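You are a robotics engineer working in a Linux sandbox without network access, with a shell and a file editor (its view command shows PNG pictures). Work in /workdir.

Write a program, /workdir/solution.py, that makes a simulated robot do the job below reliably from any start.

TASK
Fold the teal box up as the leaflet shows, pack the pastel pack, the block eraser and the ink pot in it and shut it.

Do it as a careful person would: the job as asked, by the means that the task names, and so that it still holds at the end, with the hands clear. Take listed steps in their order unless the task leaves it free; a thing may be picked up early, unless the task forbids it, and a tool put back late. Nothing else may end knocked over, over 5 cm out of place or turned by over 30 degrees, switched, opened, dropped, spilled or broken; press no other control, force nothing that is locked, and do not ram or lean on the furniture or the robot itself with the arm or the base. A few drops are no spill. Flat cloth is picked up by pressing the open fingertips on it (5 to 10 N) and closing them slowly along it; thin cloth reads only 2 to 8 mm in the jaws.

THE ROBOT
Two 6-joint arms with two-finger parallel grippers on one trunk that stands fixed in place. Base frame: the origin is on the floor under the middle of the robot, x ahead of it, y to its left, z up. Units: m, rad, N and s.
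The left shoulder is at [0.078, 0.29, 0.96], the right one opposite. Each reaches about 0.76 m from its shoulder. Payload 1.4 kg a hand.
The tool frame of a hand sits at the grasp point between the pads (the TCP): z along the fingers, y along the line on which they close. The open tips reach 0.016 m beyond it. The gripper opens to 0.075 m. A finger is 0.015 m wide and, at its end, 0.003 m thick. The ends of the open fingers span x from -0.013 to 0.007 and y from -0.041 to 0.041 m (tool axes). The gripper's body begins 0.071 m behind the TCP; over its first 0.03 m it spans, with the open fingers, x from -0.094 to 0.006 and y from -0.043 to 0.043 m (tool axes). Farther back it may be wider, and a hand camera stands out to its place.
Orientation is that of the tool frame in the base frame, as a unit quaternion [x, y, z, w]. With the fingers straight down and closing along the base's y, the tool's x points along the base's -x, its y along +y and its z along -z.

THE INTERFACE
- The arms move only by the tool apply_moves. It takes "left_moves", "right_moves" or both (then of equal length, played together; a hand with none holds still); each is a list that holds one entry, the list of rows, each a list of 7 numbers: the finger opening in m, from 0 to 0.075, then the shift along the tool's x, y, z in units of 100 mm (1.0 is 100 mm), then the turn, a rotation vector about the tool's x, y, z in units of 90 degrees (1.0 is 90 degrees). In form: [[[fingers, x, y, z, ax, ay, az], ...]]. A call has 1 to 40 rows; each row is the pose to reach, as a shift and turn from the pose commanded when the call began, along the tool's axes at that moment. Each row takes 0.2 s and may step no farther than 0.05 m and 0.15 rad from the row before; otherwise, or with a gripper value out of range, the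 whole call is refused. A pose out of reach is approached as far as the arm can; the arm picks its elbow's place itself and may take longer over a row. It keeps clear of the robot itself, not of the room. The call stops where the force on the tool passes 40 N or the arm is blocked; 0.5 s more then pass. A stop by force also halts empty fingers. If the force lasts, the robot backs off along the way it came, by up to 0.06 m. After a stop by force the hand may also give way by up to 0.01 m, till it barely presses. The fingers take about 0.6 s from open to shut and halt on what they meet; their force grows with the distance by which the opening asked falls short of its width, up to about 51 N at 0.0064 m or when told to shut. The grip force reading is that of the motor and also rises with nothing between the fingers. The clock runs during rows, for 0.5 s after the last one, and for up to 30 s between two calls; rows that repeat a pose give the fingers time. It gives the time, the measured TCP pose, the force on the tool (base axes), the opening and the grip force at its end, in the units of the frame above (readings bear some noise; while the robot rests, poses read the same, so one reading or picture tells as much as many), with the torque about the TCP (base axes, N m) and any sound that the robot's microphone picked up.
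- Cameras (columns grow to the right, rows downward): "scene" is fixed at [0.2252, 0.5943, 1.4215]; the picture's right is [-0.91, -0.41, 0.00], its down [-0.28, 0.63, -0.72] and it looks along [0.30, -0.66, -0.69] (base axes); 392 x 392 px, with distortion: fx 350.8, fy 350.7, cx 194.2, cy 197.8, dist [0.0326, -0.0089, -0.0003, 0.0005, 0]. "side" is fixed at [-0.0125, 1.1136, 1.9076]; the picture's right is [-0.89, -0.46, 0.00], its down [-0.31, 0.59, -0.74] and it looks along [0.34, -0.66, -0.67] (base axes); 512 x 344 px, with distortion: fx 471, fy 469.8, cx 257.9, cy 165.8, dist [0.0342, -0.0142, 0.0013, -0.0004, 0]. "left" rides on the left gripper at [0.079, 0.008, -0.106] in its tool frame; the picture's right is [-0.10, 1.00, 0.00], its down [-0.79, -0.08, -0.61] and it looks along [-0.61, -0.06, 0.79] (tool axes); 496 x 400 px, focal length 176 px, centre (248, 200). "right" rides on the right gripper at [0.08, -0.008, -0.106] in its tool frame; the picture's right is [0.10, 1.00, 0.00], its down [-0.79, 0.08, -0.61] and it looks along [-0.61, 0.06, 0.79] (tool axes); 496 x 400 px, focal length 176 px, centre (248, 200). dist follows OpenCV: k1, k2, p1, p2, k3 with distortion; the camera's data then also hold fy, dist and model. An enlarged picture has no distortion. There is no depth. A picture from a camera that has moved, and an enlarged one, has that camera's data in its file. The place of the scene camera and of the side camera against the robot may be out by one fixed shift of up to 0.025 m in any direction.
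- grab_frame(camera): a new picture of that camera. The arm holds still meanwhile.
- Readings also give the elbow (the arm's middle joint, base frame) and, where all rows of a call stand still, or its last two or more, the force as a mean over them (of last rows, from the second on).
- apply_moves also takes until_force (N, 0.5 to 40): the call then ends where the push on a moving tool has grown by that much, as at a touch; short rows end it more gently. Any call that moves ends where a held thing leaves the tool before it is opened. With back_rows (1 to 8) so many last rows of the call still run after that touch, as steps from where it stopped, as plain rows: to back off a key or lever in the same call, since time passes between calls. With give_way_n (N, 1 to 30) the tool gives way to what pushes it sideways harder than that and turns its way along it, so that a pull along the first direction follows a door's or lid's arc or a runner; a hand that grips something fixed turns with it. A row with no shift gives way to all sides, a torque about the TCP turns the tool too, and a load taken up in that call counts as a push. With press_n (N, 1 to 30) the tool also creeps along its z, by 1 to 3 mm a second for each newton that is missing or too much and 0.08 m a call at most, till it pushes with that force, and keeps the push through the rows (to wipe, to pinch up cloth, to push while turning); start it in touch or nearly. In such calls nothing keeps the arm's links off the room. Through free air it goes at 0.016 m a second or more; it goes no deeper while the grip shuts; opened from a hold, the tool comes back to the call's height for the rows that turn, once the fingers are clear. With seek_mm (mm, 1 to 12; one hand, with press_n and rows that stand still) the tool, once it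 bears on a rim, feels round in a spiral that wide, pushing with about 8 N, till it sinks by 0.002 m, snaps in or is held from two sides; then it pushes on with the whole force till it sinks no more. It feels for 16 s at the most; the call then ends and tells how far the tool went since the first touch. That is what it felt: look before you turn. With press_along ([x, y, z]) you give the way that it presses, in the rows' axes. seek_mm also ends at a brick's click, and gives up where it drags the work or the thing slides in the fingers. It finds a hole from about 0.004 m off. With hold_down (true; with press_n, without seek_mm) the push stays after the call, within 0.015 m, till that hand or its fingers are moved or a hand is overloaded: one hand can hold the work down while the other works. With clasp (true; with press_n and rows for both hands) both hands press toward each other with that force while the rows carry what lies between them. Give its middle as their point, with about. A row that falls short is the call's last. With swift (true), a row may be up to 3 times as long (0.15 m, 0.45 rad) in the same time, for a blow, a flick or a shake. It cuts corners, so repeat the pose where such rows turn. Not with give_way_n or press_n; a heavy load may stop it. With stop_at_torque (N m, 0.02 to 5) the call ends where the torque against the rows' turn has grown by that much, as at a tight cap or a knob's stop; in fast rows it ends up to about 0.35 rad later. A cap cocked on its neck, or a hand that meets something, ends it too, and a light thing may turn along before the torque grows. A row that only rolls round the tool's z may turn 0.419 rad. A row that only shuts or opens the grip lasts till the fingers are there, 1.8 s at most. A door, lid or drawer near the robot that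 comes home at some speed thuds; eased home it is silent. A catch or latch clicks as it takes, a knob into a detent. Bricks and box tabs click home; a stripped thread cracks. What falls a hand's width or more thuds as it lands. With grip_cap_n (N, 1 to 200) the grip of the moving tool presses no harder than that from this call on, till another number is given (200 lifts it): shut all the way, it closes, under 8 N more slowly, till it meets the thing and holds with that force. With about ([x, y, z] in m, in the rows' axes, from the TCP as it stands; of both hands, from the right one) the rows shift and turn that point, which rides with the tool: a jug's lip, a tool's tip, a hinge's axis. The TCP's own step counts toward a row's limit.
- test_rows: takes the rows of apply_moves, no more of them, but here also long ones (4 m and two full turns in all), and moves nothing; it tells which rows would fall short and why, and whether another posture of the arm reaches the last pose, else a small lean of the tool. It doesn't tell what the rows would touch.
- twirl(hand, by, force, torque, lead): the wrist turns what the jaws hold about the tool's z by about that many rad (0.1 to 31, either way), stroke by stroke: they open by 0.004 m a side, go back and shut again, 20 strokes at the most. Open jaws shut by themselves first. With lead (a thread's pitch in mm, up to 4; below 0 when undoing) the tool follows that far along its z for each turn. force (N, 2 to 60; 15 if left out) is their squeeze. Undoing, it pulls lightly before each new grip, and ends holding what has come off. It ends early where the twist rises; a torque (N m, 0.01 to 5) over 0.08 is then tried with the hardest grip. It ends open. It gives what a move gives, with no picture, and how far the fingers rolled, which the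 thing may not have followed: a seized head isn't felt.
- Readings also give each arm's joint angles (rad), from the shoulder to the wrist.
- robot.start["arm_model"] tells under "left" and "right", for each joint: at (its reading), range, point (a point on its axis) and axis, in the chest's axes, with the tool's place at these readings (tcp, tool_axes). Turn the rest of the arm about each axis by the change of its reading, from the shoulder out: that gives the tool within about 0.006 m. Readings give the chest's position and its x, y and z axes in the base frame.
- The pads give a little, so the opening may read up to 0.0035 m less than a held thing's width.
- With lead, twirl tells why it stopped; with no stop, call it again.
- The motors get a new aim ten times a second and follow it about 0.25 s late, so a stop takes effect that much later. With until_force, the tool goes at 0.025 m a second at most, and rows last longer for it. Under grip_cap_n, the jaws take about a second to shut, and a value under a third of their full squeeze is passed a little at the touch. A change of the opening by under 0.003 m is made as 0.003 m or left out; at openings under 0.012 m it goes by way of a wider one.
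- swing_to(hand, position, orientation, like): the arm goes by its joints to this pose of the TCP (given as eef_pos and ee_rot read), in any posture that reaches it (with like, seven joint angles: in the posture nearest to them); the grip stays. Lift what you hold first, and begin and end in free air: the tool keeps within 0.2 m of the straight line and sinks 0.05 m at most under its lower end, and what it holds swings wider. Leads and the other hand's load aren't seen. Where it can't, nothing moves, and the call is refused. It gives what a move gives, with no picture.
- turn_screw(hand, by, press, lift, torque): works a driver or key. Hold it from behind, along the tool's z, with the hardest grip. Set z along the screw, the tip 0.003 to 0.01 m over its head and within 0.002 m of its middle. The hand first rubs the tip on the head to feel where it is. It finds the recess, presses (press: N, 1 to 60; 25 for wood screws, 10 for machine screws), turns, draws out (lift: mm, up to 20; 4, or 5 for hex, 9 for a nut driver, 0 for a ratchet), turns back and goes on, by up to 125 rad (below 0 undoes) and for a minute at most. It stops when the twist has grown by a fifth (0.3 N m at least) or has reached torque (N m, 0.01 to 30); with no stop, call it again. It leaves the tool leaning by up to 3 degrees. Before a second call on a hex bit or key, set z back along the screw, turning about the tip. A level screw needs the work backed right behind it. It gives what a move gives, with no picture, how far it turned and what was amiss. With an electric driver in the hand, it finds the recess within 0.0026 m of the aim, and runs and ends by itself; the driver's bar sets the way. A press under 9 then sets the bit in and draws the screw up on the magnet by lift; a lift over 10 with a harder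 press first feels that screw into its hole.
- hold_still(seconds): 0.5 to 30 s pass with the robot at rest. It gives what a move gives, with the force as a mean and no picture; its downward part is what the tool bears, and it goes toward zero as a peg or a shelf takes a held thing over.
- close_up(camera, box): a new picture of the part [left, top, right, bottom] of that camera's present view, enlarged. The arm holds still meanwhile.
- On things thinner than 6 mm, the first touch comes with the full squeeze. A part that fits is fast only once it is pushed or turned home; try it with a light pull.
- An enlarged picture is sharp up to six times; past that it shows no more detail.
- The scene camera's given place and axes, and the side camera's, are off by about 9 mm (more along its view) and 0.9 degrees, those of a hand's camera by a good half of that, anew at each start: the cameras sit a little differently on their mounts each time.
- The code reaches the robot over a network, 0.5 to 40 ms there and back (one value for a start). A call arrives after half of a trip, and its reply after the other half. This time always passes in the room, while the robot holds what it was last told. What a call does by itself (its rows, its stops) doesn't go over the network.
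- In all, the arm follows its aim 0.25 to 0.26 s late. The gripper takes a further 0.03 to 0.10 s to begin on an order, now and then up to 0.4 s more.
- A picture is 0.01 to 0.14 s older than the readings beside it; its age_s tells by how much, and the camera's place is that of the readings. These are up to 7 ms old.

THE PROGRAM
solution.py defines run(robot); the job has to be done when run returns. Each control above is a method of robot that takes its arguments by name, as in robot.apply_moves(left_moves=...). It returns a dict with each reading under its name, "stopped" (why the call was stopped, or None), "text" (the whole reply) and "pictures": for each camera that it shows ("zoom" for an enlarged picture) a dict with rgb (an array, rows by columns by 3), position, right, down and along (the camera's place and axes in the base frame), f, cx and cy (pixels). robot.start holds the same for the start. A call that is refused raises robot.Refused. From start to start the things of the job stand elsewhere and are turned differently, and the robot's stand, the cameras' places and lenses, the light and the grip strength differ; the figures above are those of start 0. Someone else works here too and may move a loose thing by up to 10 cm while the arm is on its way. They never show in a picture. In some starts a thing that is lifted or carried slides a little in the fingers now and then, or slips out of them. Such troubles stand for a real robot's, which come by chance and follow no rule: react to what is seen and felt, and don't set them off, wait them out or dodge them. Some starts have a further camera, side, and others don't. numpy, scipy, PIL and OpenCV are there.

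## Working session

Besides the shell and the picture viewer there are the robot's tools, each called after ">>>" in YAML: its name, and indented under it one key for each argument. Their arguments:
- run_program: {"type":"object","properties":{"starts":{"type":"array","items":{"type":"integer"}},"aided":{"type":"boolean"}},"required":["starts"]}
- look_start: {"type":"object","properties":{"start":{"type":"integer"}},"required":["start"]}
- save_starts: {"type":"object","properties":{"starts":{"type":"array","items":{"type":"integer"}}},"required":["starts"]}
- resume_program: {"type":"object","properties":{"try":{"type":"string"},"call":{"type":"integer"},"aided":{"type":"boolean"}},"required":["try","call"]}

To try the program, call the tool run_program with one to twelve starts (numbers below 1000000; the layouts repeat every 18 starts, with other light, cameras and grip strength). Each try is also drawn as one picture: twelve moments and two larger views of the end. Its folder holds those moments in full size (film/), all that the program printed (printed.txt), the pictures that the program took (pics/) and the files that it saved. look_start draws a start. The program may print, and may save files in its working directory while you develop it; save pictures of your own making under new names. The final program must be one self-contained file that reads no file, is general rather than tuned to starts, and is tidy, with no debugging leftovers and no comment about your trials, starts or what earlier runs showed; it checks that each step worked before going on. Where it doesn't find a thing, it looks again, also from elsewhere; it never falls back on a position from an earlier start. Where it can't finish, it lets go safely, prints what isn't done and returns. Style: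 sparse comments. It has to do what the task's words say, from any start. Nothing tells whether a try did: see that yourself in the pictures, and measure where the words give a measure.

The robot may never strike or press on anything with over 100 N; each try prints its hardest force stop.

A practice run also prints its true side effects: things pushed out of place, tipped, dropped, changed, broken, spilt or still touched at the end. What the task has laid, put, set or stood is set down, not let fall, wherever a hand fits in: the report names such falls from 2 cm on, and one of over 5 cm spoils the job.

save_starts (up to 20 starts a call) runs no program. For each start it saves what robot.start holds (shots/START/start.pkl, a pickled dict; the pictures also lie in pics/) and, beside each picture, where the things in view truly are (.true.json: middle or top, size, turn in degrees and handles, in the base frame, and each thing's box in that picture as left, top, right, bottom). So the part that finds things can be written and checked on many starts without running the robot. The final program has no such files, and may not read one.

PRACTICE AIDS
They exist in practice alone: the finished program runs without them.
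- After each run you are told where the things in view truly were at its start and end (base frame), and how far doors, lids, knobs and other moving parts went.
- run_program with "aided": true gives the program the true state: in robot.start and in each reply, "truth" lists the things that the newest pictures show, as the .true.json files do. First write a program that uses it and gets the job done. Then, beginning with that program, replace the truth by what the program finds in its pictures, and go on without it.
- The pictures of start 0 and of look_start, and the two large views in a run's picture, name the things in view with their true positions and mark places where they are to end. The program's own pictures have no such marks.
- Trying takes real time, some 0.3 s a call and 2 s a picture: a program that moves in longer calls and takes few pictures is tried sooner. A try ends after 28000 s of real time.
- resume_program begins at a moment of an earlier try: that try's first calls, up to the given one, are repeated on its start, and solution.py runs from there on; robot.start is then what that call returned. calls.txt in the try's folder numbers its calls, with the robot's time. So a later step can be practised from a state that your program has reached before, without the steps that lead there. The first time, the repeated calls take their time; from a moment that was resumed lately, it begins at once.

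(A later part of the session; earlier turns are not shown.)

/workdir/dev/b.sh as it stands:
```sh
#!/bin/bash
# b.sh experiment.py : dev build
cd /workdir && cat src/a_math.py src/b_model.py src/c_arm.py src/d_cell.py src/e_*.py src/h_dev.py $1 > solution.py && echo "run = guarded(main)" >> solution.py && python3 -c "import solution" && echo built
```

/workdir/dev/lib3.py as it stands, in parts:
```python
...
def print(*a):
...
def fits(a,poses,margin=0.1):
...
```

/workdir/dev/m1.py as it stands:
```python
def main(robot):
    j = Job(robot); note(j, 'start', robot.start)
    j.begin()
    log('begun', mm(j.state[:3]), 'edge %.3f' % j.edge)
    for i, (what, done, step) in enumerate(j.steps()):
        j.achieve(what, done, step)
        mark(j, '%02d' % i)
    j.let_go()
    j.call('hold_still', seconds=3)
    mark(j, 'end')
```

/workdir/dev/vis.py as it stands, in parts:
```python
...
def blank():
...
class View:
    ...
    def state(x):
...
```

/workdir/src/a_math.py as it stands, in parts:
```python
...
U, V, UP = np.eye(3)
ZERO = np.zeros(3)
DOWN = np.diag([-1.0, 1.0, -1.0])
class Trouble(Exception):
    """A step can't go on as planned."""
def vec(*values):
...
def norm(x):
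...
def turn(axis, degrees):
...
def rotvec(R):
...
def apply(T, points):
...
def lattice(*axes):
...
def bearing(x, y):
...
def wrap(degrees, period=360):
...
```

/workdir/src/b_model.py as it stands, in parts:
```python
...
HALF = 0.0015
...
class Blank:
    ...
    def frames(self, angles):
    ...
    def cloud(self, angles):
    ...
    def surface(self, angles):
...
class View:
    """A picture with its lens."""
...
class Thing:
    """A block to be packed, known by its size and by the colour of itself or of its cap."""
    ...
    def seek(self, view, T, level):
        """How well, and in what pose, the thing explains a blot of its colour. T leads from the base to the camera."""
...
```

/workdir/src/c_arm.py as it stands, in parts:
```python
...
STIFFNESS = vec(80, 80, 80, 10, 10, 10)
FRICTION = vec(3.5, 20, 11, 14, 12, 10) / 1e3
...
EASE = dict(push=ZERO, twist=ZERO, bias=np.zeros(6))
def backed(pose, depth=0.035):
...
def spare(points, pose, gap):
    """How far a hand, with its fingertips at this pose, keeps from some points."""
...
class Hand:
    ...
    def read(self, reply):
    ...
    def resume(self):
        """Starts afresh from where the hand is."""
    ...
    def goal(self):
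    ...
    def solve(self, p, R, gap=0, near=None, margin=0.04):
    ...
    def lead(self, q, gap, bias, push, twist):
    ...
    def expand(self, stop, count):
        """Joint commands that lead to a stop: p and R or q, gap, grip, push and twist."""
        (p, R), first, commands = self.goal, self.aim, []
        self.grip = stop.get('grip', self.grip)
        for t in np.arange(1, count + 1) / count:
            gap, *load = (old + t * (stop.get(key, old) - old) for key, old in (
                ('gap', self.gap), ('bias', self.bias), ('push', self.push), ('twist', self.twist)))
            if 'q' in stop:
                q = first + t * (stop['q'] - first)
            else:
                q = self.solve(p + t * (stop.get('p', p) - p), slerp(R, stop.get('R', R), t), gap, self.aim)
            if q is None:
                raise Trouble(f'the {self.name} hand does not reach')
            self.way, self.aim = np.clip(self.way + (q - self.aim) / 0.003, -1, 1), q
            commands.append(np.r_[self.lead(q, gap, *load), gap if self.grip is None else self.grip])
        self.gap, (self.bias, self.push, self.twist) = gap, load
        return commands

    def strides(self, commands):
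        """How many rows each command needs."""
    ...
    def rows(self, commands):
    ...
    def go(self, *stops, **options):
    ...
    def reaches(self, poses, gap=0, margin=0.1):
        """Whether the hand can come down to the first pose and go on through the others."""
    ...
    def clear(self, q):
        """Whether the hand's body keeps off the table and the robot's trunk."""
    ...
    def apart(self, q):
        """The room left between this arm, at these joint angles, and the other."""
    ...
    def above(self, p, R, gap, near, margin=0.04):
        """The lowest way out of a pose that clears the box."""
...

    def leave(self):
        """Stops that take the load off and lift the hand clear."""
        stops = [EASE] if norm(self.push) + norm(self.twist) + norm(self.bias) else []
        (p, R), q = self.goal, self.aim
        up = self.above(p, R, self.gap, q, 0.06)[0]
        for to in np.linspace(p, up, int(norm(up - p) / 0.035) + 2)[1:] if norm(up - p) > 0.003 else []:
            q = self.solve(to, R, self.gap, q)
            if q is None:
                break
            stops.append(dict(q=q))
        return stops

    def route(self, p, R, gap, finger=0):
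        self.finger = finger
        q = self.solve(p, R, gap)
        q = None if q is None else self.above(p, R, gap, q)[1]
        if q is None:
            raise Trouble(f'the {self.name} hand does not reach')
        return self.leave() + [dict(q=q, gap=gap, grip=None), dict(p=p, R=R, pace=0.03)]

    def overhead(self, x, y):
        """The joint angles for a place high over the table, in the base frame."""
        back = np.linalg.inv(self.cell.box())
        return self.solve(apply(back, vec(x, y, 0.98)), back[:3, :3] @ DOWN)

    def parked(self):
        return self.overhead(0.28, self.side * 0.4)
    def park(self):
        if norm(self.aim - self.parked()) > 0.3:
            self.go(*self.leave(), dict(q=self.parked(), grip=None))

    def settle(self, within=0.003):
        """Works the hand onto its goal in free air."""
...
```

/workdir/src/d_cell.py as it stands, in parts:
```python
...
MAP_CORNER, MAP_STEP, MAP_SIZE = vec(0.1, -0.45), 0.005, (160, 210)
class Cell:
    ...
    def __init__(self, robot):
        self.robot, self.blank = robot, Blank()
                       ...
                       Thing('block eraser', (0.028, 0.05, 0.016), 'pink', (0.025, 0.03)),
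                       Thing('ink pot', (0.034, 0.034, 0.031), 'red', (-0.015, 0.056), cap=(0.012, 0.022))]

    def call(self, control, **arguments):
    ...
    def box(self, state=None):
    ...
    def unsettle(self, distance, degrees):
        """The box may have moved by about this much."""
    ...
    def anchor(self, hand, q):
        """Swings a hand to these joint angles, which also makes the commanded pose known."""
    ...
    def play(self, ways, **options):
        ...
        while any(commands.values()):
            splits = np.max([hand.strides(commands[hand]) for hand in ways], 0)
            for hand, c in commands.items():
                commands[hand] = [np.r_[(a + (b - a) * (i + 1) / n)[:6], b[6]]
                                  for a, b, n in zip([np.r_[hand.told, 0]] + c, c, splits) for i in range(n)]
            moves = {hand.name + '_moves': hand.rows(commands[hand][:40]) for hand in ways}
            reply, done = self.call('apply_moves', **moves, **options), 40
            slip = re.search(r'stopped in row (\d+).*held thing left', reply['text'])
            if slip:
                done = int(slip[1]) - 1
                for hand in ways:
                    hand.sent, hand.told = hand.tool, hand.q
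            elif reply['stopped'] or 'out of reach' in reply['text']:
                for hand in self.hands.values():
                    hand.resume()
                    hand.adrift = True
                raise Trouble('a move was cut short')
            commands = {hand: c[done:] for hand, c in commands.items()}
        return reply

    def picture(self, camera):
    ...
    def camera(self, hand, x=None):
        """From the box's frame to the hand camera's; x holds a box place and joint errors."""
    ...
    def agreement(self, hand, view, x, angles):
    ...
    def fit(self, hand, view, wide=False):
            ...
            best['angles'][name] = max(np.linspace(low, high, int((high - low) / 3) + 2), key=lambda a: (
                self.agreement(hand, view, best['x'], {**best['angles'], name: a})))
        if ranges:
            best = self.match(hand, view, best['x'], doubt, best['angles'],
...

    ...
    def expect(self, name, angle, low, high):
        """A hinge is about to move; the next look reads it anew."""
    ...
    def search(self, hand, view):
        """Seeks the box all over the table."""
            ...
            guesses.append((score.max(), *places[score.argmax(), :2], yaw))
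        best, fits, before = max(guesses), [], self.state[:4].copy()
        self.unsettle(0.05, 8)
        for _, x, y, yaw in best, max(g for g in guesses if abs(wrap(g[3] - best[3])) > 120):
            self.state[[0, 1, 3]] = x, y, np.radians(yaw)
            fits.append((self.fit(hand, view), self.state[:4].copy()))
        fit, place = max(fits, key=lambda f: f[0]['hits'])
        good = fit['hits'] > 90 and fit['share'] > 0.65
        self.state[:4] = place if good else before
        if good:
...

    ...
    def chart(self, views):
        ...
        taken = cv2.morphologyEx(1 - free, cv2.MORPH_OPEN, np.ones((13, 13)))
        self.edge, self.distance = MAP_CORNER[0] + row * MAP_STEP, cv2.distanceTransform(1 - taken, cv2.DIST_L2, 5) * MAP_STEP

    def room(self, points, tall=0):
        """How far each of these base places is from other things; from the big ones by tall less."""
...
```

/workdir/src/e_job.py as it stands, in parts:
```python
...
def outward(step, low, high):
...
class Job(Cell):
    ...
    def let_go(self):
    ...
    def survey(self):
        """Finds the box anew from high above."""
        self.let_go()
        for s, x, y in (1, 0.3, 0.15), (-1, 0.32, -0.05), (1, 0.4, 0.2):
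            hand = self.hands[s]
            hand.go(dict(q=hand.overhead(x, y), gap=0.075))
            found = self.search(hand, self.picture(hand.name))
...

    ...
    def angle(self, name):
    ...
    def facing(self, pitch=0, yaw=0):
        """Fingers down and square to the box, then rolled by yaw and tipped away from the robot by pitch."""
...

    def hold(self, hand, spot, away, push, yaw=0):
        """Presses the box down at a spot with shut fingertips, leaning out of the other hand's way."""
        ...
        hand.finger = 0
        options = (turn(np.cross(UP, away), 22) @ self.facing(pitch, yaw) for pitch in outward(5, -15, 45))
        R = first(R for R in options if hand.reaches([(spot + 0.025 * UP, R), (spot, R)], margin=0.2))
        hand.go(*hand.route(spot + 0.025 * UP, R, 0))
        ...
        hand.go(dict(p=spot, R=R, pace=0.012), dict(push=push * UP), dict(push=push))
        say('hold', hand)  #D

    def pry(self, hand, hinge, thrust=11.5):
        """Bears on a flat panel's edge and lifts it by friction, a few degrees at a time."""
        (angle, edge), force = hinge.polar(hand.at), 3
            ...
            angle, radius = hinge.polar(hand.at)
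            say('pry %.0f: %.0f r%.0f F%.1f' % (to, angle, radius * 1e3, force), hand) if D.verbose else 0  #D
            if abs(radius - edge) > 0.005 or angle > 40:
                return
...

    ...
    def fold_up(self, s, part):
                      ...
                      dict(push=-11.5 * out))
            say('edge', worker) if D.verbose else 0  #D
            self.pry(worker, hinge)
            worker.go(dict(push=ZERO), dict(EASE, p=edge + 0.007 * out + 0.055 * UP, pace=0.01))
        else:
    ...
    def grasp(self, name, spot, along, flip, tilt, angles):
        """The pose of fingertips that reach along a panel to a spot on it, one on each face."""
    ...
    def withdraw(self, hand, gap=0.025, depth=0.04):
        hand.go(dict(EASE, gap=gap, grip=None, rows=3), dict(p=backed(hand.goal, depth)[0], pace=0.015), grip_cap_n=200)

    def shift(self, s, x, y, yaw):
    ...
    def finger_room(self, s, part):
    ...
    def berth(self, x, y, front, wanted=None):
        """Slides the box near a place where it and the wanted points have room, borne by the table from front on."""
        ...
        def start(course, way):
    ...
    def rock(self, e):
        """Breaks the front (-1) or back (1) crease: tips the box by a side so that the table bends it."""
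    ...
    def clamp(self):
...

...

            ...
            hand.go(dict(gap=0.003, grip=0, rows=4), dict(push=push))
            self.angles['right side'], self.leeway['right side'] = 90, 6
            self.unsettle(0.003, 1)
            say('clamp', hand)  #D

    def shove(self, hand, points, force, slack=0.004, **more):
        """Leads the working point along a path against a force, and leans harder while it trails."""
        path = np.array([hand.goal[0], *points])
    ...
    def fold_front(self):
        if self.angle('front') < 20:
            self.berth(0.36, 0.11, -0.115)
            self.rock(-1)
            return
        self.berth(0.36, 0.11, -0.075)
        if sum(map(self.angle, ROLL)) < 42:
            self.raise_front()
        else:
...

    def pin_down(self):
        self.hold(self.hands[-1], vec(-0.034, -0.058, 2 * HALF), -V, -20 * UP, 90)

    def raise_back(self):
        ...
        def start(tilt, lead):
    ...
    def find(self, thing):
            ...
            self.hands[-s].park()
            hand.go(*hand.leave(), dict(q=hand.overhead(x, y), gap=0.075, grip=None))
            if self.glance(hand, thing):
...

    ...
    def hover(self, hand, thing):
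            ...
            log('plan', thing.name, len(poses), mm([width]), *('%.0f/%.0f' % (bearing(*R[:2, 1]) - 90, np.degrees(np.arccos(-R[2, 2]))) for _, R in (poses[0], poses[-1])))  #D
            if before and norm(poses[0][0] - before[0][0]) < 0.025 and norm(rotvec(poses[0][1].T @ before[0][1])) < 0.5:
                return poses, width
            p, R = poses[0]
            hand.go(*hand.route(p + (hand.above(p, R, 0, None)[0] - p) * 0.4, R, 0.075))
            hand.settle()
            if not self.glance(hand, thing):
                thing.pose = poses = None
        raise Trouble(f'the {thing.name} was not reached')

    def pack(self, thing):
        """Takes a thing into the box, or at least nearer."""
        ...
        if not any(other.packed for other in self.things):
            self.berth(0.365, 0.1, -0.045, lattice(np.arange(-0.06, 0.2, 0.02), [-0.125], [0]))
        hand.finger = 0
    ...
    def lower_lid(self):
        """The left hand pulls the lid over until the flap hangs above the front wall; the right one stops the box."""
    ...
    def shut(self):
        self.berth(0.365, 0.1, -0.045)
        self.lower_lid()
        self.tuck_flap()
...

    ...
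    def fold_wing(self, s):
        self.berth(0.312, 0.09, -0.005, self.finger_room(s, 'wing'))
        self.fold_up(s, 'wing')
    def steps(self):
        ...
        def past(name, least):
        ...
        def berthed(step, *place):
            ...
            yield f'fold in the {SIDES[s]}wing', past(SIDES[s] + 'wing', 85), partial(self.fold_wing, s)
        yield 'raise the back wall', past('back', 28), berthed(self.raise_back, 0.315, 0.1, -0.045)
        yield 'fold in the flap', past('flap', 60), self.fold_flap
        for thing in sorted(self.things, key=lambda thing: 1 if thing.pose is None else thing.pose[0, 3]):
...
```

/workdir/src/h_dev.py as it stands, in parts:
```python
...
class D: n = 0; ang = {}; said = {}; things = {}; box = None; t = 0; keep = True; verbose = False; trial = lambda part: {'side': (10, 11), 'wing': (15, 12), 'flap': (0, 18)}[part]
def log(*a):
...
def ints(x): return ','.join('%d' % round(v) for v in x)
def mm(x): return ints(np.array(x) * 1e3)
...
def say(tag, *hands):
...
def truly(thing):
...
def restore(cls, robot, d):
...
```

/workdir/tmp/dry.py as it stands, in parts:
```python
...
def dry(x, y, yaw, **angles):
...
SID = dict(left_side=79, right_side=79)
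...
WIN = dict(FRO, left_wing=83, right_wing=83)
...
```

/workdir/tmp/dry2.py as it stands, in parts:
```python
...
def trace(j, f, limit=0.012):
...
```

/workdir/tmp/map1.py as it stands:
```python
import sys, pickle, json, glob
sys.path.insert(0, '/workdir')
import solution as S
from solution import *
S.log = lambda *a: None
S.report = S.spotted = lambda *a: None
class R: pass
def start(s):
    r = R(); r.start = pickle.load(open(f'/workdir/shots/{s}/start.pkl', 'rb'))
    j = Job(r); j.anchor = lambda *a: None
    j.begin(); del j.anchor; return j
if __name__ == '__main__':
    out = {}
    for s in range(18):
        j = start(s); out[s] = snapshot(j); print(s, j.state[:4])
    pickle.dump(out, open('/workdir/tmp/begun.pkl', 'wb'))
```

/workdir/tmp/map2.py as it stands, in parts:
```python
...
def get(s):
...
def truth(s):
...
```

View /workdir/tmp/a.png

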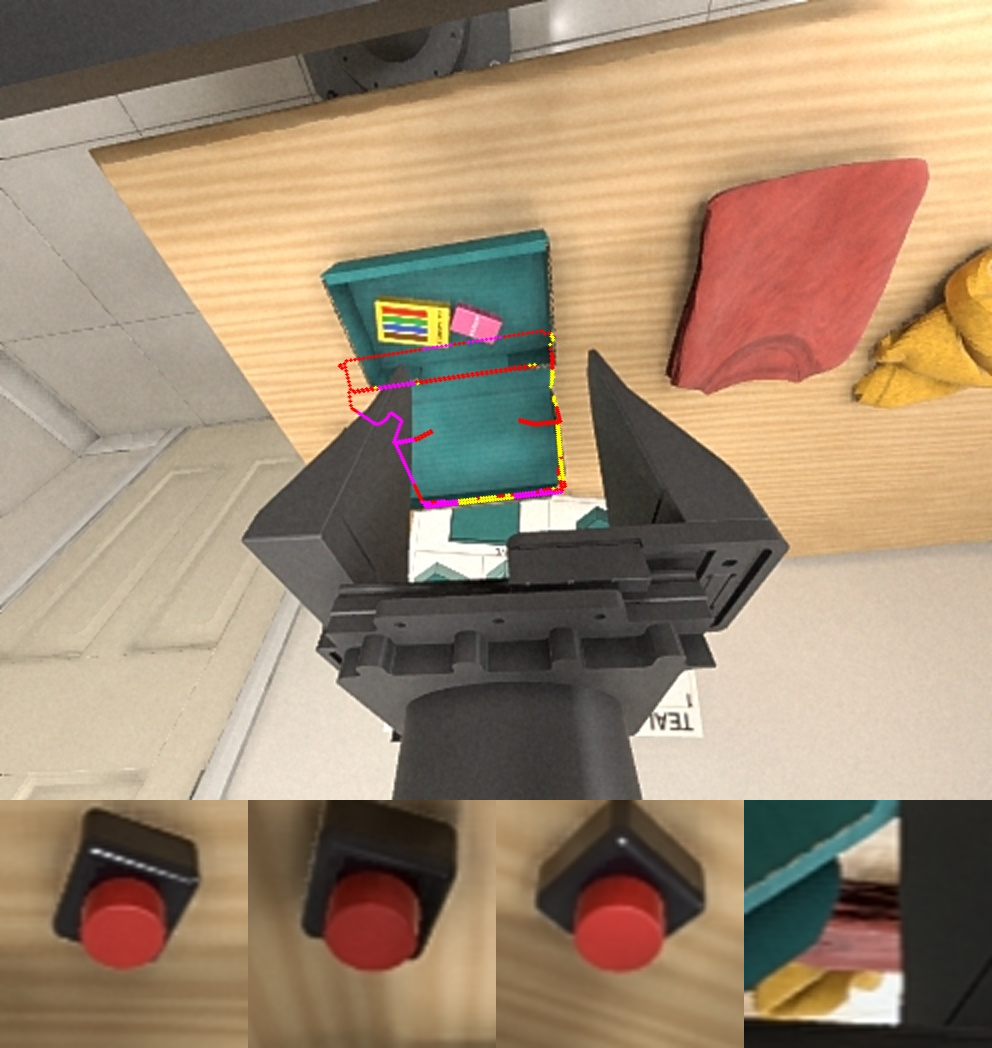

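```bash
cd /workdir && grep -n "twist" src/*.py | cut -c1-150
cd tmp; cat > d5.py <<'EOF'
from dry import *
for x, y in (0.315, 0.1), (0.35, 0.1), (0.385, 0.1), (0.35, 0.15):
  for u, pitch, lean in (-0.034, 0, 22), (-0.015, 0, 22), (-0.015, 10, 22), (-0.015, 10, 30), (-0.005, 15, 30), (-0.015, 20, 22):
    j = dry(x, y, 0, **WIN); h = j.hands[-1]; h.finger = 0
    R = turn(np.cross(UP, -V), lean) @ j.facing(pitch, 90); spot = vec(u, -0.058, 0.003)
    ok = h.reaches([(spot + 0.025 * UP, R), (spot, R)], margin=0.2)
    if not ok: print(x, y, u, pitch, lean, 'no'); continue
    h.aim = h.solve(spot, R)
    sp = []
    for b in 0, 60, 94:
        A = dict(j.angles, back=b); P = np.vstack([j.blank.cloud(A), j.blank.surface(A)]); P = P[P[:, 2] > 0.012]
        sp.append(spare(P, (spot, R), 0))
    hand = j.hands[1]; hand.finger = 0; course = np.linspace(0, 94, 8); res = []
    for way in itertools.product((5,), (56, 50, 44, 38, 32)):
        q = None; m = 1
        for a, p in zip(course, np.linspace(*way, 8)):
            T = j.blank.frames({**j.angles, 'back': a, 'left wing': 90})['left wing']
            q = hand.solve(apply(T, vec(0.165, 0.113, 0)), j.facing(p), 0, q, 0.14)
            if q is None or not hand.clear(q): m = None; break
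            m = min(m, hand.apart(q))
        res.append('X' if m is None else '%d' % (m * 1e3))
    print(x, y, u, pitch, lean, 'spare', mm(sp), res)
EOF
python3 d5.py; python3 dry.py "(0.375,0.39,0.405)" rock front back flap shut
```

```text
src/c_arm.py:12:EASE = dict(push=ZERO, twist=ZERO, bias=np.zeros(6))
src/c_arm.py:107:        self.way, self.bias, self.push, self.twist = np.zeros(6), np.zeros(6), ZERO, ZERO
src/c_arm.py:142:    def lead(self, q, gap, bias, push, twist):
src/c_arm.py:143:        load = self.place(q, gap)[2].T @ np.r_[push, twist] / STIFFNESS
src/c_arm.py:154:        """Joint commands that lead to a stop: p and R or q, gap, grip, push and twist."""
src/c_arm.py:159:                ('gap', self.gap), ('bias', self.bias), ('push', self.push), ('twist', self.twist)))
src/c_arm.py:168:        self.gap, (self.bias, self.push, self.twist) = gap, load
src/c_arm.py:228:        stops = [EASE] if norm(self.push) + norm(self.twist) + norm(self.bias) else []
0.315 0.1 -0.034 0 22 spare 7,7,-16 ['X', 'X', '17', '18', '18']
0.315 0.1 -0.015 0 22 spare 18,18,-22 ['X', 'X', '20', '19', '18']
0.315 0.1 -0.015 10 22 spare 14,14,-12 ['X', 'X', '19', '20', '19']
0.315 0.1 -0.015 10 30 spare 10,10,-14 ['X', 'X', '49', '50', '49']
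0.315 0.1 -0.005 15 30 spare 10,10,-14 ['X', 'X', '50', '49', '49']
0.315 0.1 -0.015 20 22 spare 4,4,2 ['X', 'X', '20', '22', '25']
0.35 0.1 -0.034 0 22 spare 7,7,-16 ['21', '21', '20', '20', '21']
0.35 0.1 -0.015 0 22 spare 18,18,-22 ['22', '23', '22', '23', '22']
0.35 0.1 -0.015 10 22 spare 14,14,-12 ['20', '20', '21', '23', '21']
0.35 0.1 -0.015 10 30 spare 10,10,-14 ['50', '50', '51', '53', '52']
0.35 0.1 -0.005 15 30 spare 10,10,-14 ['49', '50', '52', '52', '52']
0.35 0.1 -0.015 20 22 spare 4,4,2 ['21', '23', '22', '23', '26']
0.385 0.1 -0.034 0 22 spare 7,7,-16 ['24', '24', '24', '23', '23']
0.385 0.1 -0.015 0 22 spare 18,18,-22 ['26', '25', '25', '25', '25']
0.385 0.1 -0.015 10 22 spare 14,14,-12 ['24', '23', '24', '26', '24']
0.385 0.1 -0.015 10 30 spare 10,10,-14 ['54', '53', '54', '56', '55']
0.385 0.1 -0.005 15 30 spare 10,10,-14 ['52', '53', '54', '55', '54']
0.385 0.1 -0.015 20 22 spare 4,4,2 ['23', '26', '25', '25', '27']
0.35 0.15 -0.034 0 22 spare 7,7,-16 ['19', '17', '17', '18', '18']
0.35 0.15 -0.015 0 22 spare 18,18,-22 ['19', '19', '20', '19', '18']
0.35 0.15 -0.015 10 22 spare 14,14,-12 ['17', '17', '19', '20', '19']
0.35 0.15 -0.015 10 30 spare 10,10,-14 ['47', '47', '49', '50', '49']
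0.35 0.15 -0.005 15 30 spare 10,10,-14 ['46', '47', '50', '49', '49']
0.35 0.15 -0.015 20 22 spare 4,4,2 ['20', '21', '21', '22', '25']
== rock
0.375 99/32 62                 99/31 62                 99/31 62                 99/30 62                 99/30 62                
0.39 99/16 62                 99/15 62                 99/17 62                 99/19 62                 99/15 62                
0.405 99/31 62                 99/30 62                 99/30 62                 99/29 62                 99/29 62                
== front
0.375 19/20                    24/19                    27/20                    36/20                    26/20                   
0.39 21/34                    27/34                    30/34                    21/34                    6/33                    
0.405 22/49                    30/49                    33/49                    23/49                    8/48                    
== back
0.375 30/65 15,56              24/65 5,56               20/64 5,56               17/63 5,56               15/63 5,56              
0.39 32/80 15,56              26/80 15,56              21/79 5,56               18/78 5,56               16/78 5,56              
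0.405 33/95 15,56              28/94 15,56              23/94 15,56              20/93 15,56              17/93 15,56             
== flap
0.375 99/99 -25,56,147,0       99/99 -25,56,147,0       99/99 -25,52,147,0       99/99 -25,52,147,0       99/99 -25,52,147,0      
0.39 X                        99/99 -25,56,147,0       99/99 -25,56,147,0       99/99 -12,56,147,0       99/99 -12,56,147,0      
0.405 X                        X                        X                        99/99 -25,56,147,0       X                       
== shut
0.375 28/24                    28/22                    28/21                    28/19                    28/18                   
0.39 28/29                    28/29                    28/30                    28/30                    28/30                   
0.405 28/42                    28/42                    28/42                    28/42                    28/42                   
```

```bash
cd /workdir && python3 - <<'EOF'
def sub(path, *pairs):
    s = open(path).read()
    for a, b in zip(pairs[::2], pairs[1::2]):
        assert s.count(a) == 1, (s.count(a), a)
        s = s.replace(a, b)
    open(path, 'w').write(s)
open('tmp/sub.py', 'w').write('''def sub(path, *pairs):
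    s = open(path).read()
    for a, b in zip(pairs[::2], pairs[1::2]):
        assert s.count(a) == 1, (s.count(a), a)
        s = s.replace(a, b)
    open(path, 'w').write(s)
''')
sub('src/c_arm.py',
"EASE = dict(push=ZERO, twist=ZERO, bias=np.zeros(6))", "EASE = dict(push=ZERO, bias=np.zeros(6))",
"self.way, self.bias, self.push, self.twist = np.zeros(6), np.zeros(6), ZERO, ZERO", "self.way, self.bias, self.push = np.zeros(6), np.zeros(6), ZERO",
"""    def lead(self, q, gap, bias, push, twist):
        load = self.place(q, gap)[2].T @ np.r_[push, twist] / STIFFNESS
        return np.clip(q + self.way * FRICTION + bias + load, *(self.chain.limits + [0.02, -0.02]).T)
""", """    def command(self, gap, bias, push):
        \"\"\"The joint angles and the opening to ask for, so that the hand gets to its aim and pushes there.\"\"\"
        q = self.aim + self.way * FRICTION + bias + push @ self.place(self.aim, gap)[2][:3] / STIFFNESS
        return np.r_[np.clip(q, *(self.chain.limits + [0.02, -0.02]).T), gap if self.grip is None else self.grip]
""",
"p and R or q, gap, grip, push and twist.", "p and R or q, gap, grip, bias and push.",
"""            gap, *load = (old + t * (stop.get(key, old) - old) for key, old in (
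                ('gap', self.gap), ('bias', self.bias), ('push', self.push), ('twist', self.twist)))
""", """            gap, bias, push = (old + t * (stop.get(key, old) - old)
                               for key, old in (('gap', self.gap), ('bias', self.bias), ('push', self.push)))
""",
"""            commands.append(np.r_[self.lead(q, gap, *load), gap if self.grip is None else self.grip])
        self.gap, (self.bias, self.push, self.twist) = gap, load
""", """            commands.append(self.command(gap, bias, push))
        self.gap, self.bias, self.push = gap, bias, push
""",
"""    def leave(self):
        \"\"\"Stops that take the load off and lift the hand clear.\"\"\"
        stops = [EASE] if norm(self.push) + norm(self.twist) + norm(self.bias) else []
""", """    def release(self, gap):
        \"\"\"Stops that take the load off, and only then open the fingers.\"\"\"
        return [EASE, dict(rows=2)] * int(norm(self.push) > 3) + [dict(EASE, gap=gap, grip=None, rows=3)]

    def leave(self):
        \"\"\"Stops that let go and lift the hand clear.\"\"\"
        stops = [EASE] if self.grip is None else self.release(max(self.opening + 0.01, 0.02))
""",
"""        back = np.linalg.inv(self.cell.box())
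        return self.solve(apply(back, vec(x, y, 0.98)), back[:3, :3] @ DOWN)
""", """        back = np.linalg.inv(self.cell.box())
        poses = (self.solve(apply(back, vec(x, y, 0.98)), back[:3, :3] @ turn(V, -pitch) @ DOWN) for pitch in range(0, 60, 10))
        return next(q for q in poses if q is not None)
""",
"""            self.go(*self.leave(), dict(q=self.parked(), grip=None))
""", """            self.go(*self.leave(), dict(q=self.parked()))
        if self.adrift:
            self.cell.anchor(self, self.parked())
""",
"return self.leave() + [dict(q=q, gap=gap, grip=None), dict(p=p, R=R, pace=0.03)]", "return self.leave() + [dict(q=q, gap=gap), dict(p=p, R=R, pace=0.03)]")
sub('src/d_cell.py',
"""            splits = np.max([hand.strides(commands[hand]) for hand in ways], 0)
""", """            splits = np.max([hand.strides(c) for hand, c in commands.items()], 0)
""",
"""            moves = {hand.name + '_moves': hand.rows(commands[hand][:40]) for hand in ways}
            reply, done = self.call('apply_moves', **moves, **options), 40
            slip = re.search(r'stopped in row (\\d+).*held thing left', reply['text'])
            if slip:
                done = int(slip[1]) - 1
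                for hand in ways:
                    hand.sent, hand.told = hand.tool, hand.q
            elif reply['stopped'] or 'out of reach' in reply['text']:
                for hand in self.hands.values():
                    hand.resume()
                    hand.adrift = True
                raise Trouble('a move was cut short')
            commands = {hand: c[done:] for hand, c in commands.items()}
        return reply
""", """            moves = {hand.name + '_moves': hand.rows(c[:40]) for hand, c in commands.items()}
            reply, options = self.call('apply_moves', **moves, **options), {}
            slip = re.search(r'stopped in row (\\d+).*held thing left', reply['text'])
            commands = {hand: c[int(slip[1]) - 1 if slip else 40:] for hand, c in commands.items()}
            if slip:
                # Card that plays between loose fingers stops the call, and both arms then lose their lead.
                count = max(map(len, commands.values()))
                for hand in self.hands.values():
                    hand.sent, hand.told, hand.adrift = hand.tool, hand.q, True
                    commands.setdefault(hand, [hand.command(hand.gap, hand.bias, hand.push)] * count)
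            elif reply['stopped'] or 'out of reach' in reply['text']:
                for hand in self.hands.values():
                    hand.resume()
                    hand.adrift = True
                raise Trouble('a move was cut short')
""",
"""        self.edge, self.distance = MAP_CORNER[0] + row * MAP_STEP, cv2.distanceTransform(1 - taken, cv2.DIST_L2, 5) * MAP_STEP
""", """        self.distance = cv2.distanceTransform(1 - taken, cv2.DIST_L2, 5) * MAP_STEP
        # The table's front face passes for a strip of its top.
        self.edge = MAP_CORNER[0] + row * MAP_STEP + 0.01
""",
"""        best, fits, before = max(guesses), [], self.state[:4].copy()
        self.unsettle(0.05, 8)
        for _, x, y, yaw in best, max(g for g in guesses if abs(wrap(g[3] - best[3])) > 120):
            self.state[[0, 1, 3]] = x, y, np.radians(yaw)
            fits.append((self.fit(hand, view), self.state[:4].copy()))
        fit, place = max(fits, key=lambda f: f[0]['hits'])
""", """        best, fits, before = max(guesses), [], self.state[:4].copy()
        reverse = max(g for g in guesses if abs(wrap(g[3] - best[3])) > 120)
        self.unsettle(0.05, 8)
        for x, y, yaw in (*before[:2], np.degrees(before[3])), best[1:], reverse[1:]:
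            self.state[[0, 1, 3]] = x, y, np.radians(yaw)
            fits.append((self.fit(hand, view), self.state[:4].copy()))
        fit, place = max(fits, key=lambda f: f[0]['hits'])
""",
"""                self.agreement(hand, view, best['x'], {**best['angles'], name: a})))
""", """                self.agreement(hand, view, best['x'], {**best['angles'], name: a}) - 0.03 * abs(a - angles[name])))
""")
sub('src/e_job.py',
"""        hand.go(dict(EASE, gap=gap, grip=None, rows=3), dict(p=backed(hand.goal, depth)[0], pace=0.015), grip_cap_n=200)
""", """        hand.go(*hand.release(gap), dict(p=backed(hand.goal, depth)[0], pace=0.015), grip_cap_n=200)
""",
"""    def hold(self, hand, spot, away, push, yaw=0):""", """    def hold(self, hand, spot, away, push, yaw=0, pitches=outward(5, -15, 45)):""",
"for pitch in outward(5, -15, 45))\n", "for pitch in pitches)\n",
"""        say('hold', hand)  #D
""", """        say('hold', hand)  #D
        if norm(hand.at - spot) > 0.02:
            raise Trouble('the box gave way under the hand')
""",
"""        self.hold(self.hands[-1], vec(-0.034, -0.058, 2 * HALF), -V, -20 * UP, 90)
""", """        self.hold(self.hands[-1], vec(-0.012, -0.058, 2 * HALF), -V, -20 * UP, 90, (17, 25, 10))
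""",
"""        if self.angle('front') < 20:
            self.berth(0.36, 0.11, -0.115)
            self.rock(-1)
            return
        self.berth(0.36, 0.11, -0.075)
""", """        if self.angle('front') < 20:
            self.berth(0.38, 0.11, -0.105)
            self.rock(-1)
            return
        if self.hands[-1].grip is None:
            self.berth(0.385, 0.11, -0.075)
""",
"""            self.angles['right side'], self.leeway['right side'] = 90, 6
            self.unsettle(0.003, 1)
            say('clamp', hand)  #D
""", """            self.angles['right side'], self.leeway['right side'] = 90, 6
            self.unsettle(0.003, 1)
            say('clamp', hand)  #D
            if norm(hand.at - hand.goal[0]) > 0.012 or hand.opening < 0.001:
                raise Trouble('the side was missed')
""",
"""        self.let_go()
        for s, x, y in (1, 0.3, 0.15)""", """        self.let_go()
        for name in self.leeway.keys() - self.unsure.keys():
            self.expect(name, self.angle(name), max(0, self.angle(name) - 25), self.angle(name) + 10)
        for s, x, y in (1, 0.3, 0.15)""",
"""            if before and norm(poses[0][0] - before[0][0]) < 0.025 and norm(rotvec(poses[0][1].T @ before[0][1])) < 0.5:
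                return poses, width
            p, R = poses[0]
            hand.go(*hand.route(p + (hand.above(p, R, 0, None)[0] - p) * 0.4, R, 0.075))
            hand.settle()
""", """            p, R = poses[0]
            near = before and norm(p - before[0][0]) < 0.025 and norm(R[:, 2] - before[0][1][:, 2]) < 0.5
            if not near or norm(rotvec(R.T @ before[0][1])) > 0.5:
                hand.go(*hand.route(p + (hand.above(p, R, 0, None)[0] - p) * 0.4, R, 0.075))
            if near:
                return poses, width
            hand.settle()
""",
"dict(q=hand.overhead(x, y), gap=0.075, grip=None))", "dict(q=hand.overhead(x, y), gap=0.075))",
"berthed(self.raise_back, 0.315, 0.1, -0.045)", "berthed(self.raise_back, 0.32, 0.1, -0.055)",
"past('flap', 60), self.fold_flap", "past('flap', 60), berthed(self.fold_flap, 0.318, 0.1, 0)",
"self.berth(0.312, 0.09, -0.005, self.finger_room(s, 'wing'))", "self.berth(0.312, 0.09, 0.005, self.finger_room(s, 'wing'))",
"""        self.berth(0.365, 0.1, -0.045)
        self.lower_lid()""", """        self.berth(0.365, 0.1, -0.06)
        self.lower_lid()""",
"self.berth(0.365, 0.1, -0.045, lattice(", "self.berth(0.365, 0.1, -0.06, lattice(",
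"""            say('pry %.0f: %.0f r%.0f F%.1f' % (to, angle, radius * 1e3, force), hand) if D.verbose else 0  #D
""", """            D.trace.append('%.0f/%.0f/%.0f' % (angle, (radius - edge) * 1e3, D.ang.get(D.name, 0)))  #D
""",
"""            say('edge', worker) if D.verbose else 0  #D
            self.pry(worker, hinge)
""", """            say('edge', worker); D.name, D.trace = name, []  #D
            self.pry(worker, hinge)
            log('pry', *D.trace)  #D
""")
EOF
grep -n "grip=None" src/*.py | cut -c1-140; cat tmp/map3.py | head -40
```

```text
src/c_arm.py:229:        return [EASE, dict(rows=2)] * int(norm(self.push) > 3) + [dict(EASE, gap=gap, grip=None, rows=3)]
src/e_job.py:398:            hand.go(dict(EASE, p=vec(-0.047, 0.06, 0.007), gap=0.02, grip=None, pace=0.004),
src/e_job.py:415:            hand.go(dict(gap=0.014, grip=None, rows=4), dict(gap=0.0094, grip=0, rows=5), grip_cap_n=200)
src/e_job.py:635:        hand.go(dict(gap=gap if fetching else width + 0.012, grip=None, rows=4), grip_cap_n=200)
from map2 import *
import time
S.D.keep = False
tiles = []
for s in range(18):
    j = get(s); th = truth(s); D.things = th; D.box = th['teal box']; out = []
    S.log = lambda *a: out.append(' '.join(map(str, a[2:5])) + ' ' + (a[5].split('err')[-1]))
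    views = {h: View(j.robot.start['pictures'][h.name]) for h in j.hands.values()}
    t = time.time()
    for h, v in views.items():
        for k in j.things: j.spot(h, v, k)
    j.chart(views); print(s, 'edge %.3f' % j.edge, ' | '.join(out), '%.1fs' % (time.time() - t))
    P = (lattice(*map(range, MAP_SIZE), [0]) * MAP_STEP + np.r_[MAP_CORNER, 0]).reshape(*MAP_SIZE, 3)
    im = cv2.cvtColor(np.clip(j.room(P) * 2500 + 60 * (j.room(P) > 0), 0, 255).astype('u1'), cv2.COLOR_GRAY2BGR)
    c = ((apply(j.box(), j.blank.cloud({}))[:, :2] - MAP_CORNER) / MAP_STEP).round().astype(int); im[c[:, 0], c[:, 1]] = 0, 0, 255
    im[int(round((j.edge - 0.1) / MAP_STEP))] = 255, 0, 0
    tiles.append(cv2.resize(im[::-1, ::-1], None, fx=1.5, fy=1.5))
cv2.imwrite('m.png', np.vstack([np.hstack(tiles[i:i + 6]) for i in (0, 6, 12)]))
```

```bash
cd /workdir && dev/b.sh dev/m1.py && cd tmp && cat > pot.py <<'EOF'
from map2 import *
S.D.keep = False
data = []
for s in range(18):
    j = get(s); th = truth(s); D.things = th; D.box = th['teal box']
    for h in j.hands.values():
        v = View(j.robot.start['pictures'][h.name]); T = j.camera(h) @ np.linalg.inv(j.box())
        if j.things[2].seek(v, T, j.state[2])[0] > 0.4: data.append((v, T, j.state[2], np.linalg.inv(j.box()), truly(j.things[2])))
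for f in sorted(glob.glob('/workdir/runs/05*/spot_*.pkl')):
    d = pickle.load(open(f, 'rb'))
    if d['name'] != 'ink pot' or f.endswith('_000.pkl'): continue
    j = restore(Job, None, d['state']); h = j.hands[d['hand']]
    v = View(dict(rgb=d['rgb'], f=d['f'], cx=d['c'][0] + 0.5, cy=d['c'][1] + 0.5, right=[1, 0, 0], down=[0, 1, 0], along=[0, 0, 1], position=[0, 0, 0]))
    data.append((v, j.camera(h) @ np.linalg.inv(j.box()), j.state[2], np.linalg.inv(j.box()), d['truth']))
print(len(data))
for thr in 0.62, 0.5, 0.42:
  for v, *_ in data:
    light = np.median(v.grey[v.colour['wood']]); dull = abs(v.teal) < 0.17
    v.colour['dark'] = (dull | (v.grey < thr * light)) & (v.teal < 0.3)
  for w, r, low in (0.034, 0.012, 0.022), (0.031, 0.0105, 0.021), (0.029, 0.0105, 0.021), (0.031, 0.0105, 0.019):
    t = Thing('p', (w, w, 0.031), 'red', (0, 0), cap=(r, low)); E = []
    for v, T, z, back, tr in data:
        m, pose = t.seek(v, T, z); P = back @ pose
        E.append((m, *(P[:2, 3] - tr[:2]) * 1e3, wrap(bearing(*P[:2, 0]) - tr[2], 90)))
    E = np.array(E); print(thr, w, r, low, 'match %.2f/%.2f' % (E[:, 0].mean(), E[:, 0].min()), 'pos', E[:, 1:3].mean(0).round(1), E[:, 1:3].std(0).round(1), 'yaw rms %.0f' % np.sqrt((E[:, 3] ** 2).mean()), ints(E[-4:, 3]))
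EOF
python3 pot.py
```

```text
built
31
0.62 0.034 0.012 0.022 match 0.69/0.57 pos [-1.9 -0.3] [3.1 2. ] yaw rms 16 9,37,15,-35
0.62 0.031 0.0105 0.021 match 0.72/0.56 pos [-1.9 -0.4] [2.8 1.9] yaw rms 12 2,38,6,-35
0.62 0.029 0.0105 0.021 match 0.75/0.57 pos [-2.2 -0.3] [2.8 1.9] yaw rms 8 -2,-14,-1,-12
0.62 0.031 0.0105 0.019 match 0.76/0.59 pos [-1.3 -0.3] [2.7 1.6] yaw rms 6 1,8,0,-1
0.5 0.034 0.012 0.022 match 0.64/0.46 pos [-1.7  0.1] [3.1 2. ] yaw rms 15 10,12,-18,14
0.5 0.031 0.0105 0.021 match 0.68/0.49 pos [-1.7 -0.1] [2.7 1.7] yaw rms 8 3,12,7,3
0.5 0.029 0.0105 0.021 match 0.71/0.51 pos [-1.9 -0.2] [2.8 1.7] yaw rms 6 0,-6,-1,-3
0.5 0.031 0.0105 0.019 match 0.72/0.51 pos [-1.  -0.1] [2.6 1.7] yaw rms 7 1,7,1,1
0.42 0.034 0.012 0.022 match 0.62/0.40 pos [ 1.2 12.7] [15.2 69.5] yaw rms 17 10,9,22,11
0.42 0.031 0.0105 0.021 match 0.65/0.41 pos [-1.8 -0.1] [2.9 1.8] yaw rms 10 5,10,9,3
0.42 0.029 0.0105 0.021 match 0.69/0.42 pos [-1.8 -0.1] [2.9 1.7] yaw rms 8 0,-5,0,-2
0.42 0.031 0.0105 0.019 match 0.69/0.43 pos [-0.9 -0. ] [2.7 1.7] yaw rms 8 3,-2,6,1
```

```bash
cd /workdir && sed -i "s/Thing('ink pot', (0.034, 0.034, 0.031), 'red', (-0.015, 0.056), cap=(0.012, 0.022))/Thing('ink pot', (0.032, 0.032, 0.031), 'red', (-0.015, 0.056), cap=(0.0105, 0.0185))/" src/d_cell.py && dev/b.sh dev/m1.py && cd tmp && python3 map1.py > /dev/null && cat > d6.py <<'EOF'
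from dry import *
for s in 8, 12:
    j = get(s); print(s, j.edge, [None if t.pose is None else t.pose[:2, 3].round(3) for t in j.things])
    for x in 0.25, 0.35, 0.45, 0.55, 0.6, 0.65: print(x, ints(j.room(lattice([x], np.arange(-0.15, 0.46, 0.05), [0.74])).clip(-0.01, 0.099) * 1e3))
j = dry(0.43, 0.11, 180, **SID); h = j.hands[1]; h.finger = 0
for tilt in -12, 0, 12:
  for flip in 1, -1:
    p, R = j.grasp('right side', vec(0.03, -0.125, 0), V, flip, tilt, {})
    if not h.reaches([(p, R)]): continue
    for x, y in (0.36, 0.06), (0.36, 0.1), (0.38, 0.1), (0.36, 0.13):
        out = []
        for lift in 0, 0.12:
            for yaw in range(0, 90, 5):
                T = np.linalg.inv(j.box()) @ j.box(vec(x, y, 0.74 + lift, np.radians(yaw)))
                if h.reaches([(apply(T, p), T[:3, :3] @ R)], margin=0.08): break
            out.append(yaw)
        print(tilt, flip, x, y, out)
EOF
python3 d6.py
```

```text
built
8 0.195 [array([ 0.269, -0.114]), array([ 0.421, -0.115]), array([ 0.494, -0.099])]
0.25 7,-4,44,92,99,99,99,99,99,63,40,35,0
0.35 34,40,57,71,99,99,99,99,95,45,0,0,0
0.45 27,7,42,65,99,99,99,99,90,40,0,0,0
0.55 40,35,52,98,99,99,99,99,99,71,44,40,40
0.6 40,81,73,85,80,80,80,80,80,85,92,90,90
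0.65 40,35,35,35,30,30,30,30,30,35,49,89,99
12 0.16000000000000003 [array([ 0.265, -0.109]), array([ 0.349, -0.165]), array([ 0.373, -0.231])]
0.25 21,-10,31,80,99,99,99,55,5,0,0,0,0
0.35 -10,39,54,99,99,99,99,53,5,0,0,0,0
0.45 69,94,99,99,99,99,99,53,11,0,0,0,0
0.55 45,45,48,50,53,50,55,60,65,73,95,90,57
0.6 0,0,0,0,5,0,10,10,15,32,67,99,95
0.65 0,0,0,0,0,0,0,0,0,0,36,74,99
-12 -1 0.36 0.06 [70, 85]
-12 -1 0.36 0.1 [50, 85]
-12 -1 0.38 0.1 [75, 85]
-12 -1 0.36 0.13 [35, 85]
0 -1 0.36 0.06 [20, 85]
0 -1 0.36 0.1 [25, 85]
0 -1 0.38 0.1 [25, 85]
0 -1 0.36 0.13 [25, 85]
12 -1 0.36 0.06 [15, 85]
12 -1 0.36 0.1 [20, 20]
12 -1 0.38 0.1 [20, 20]
12 -1 0.36 0.13 [25, 25]
```

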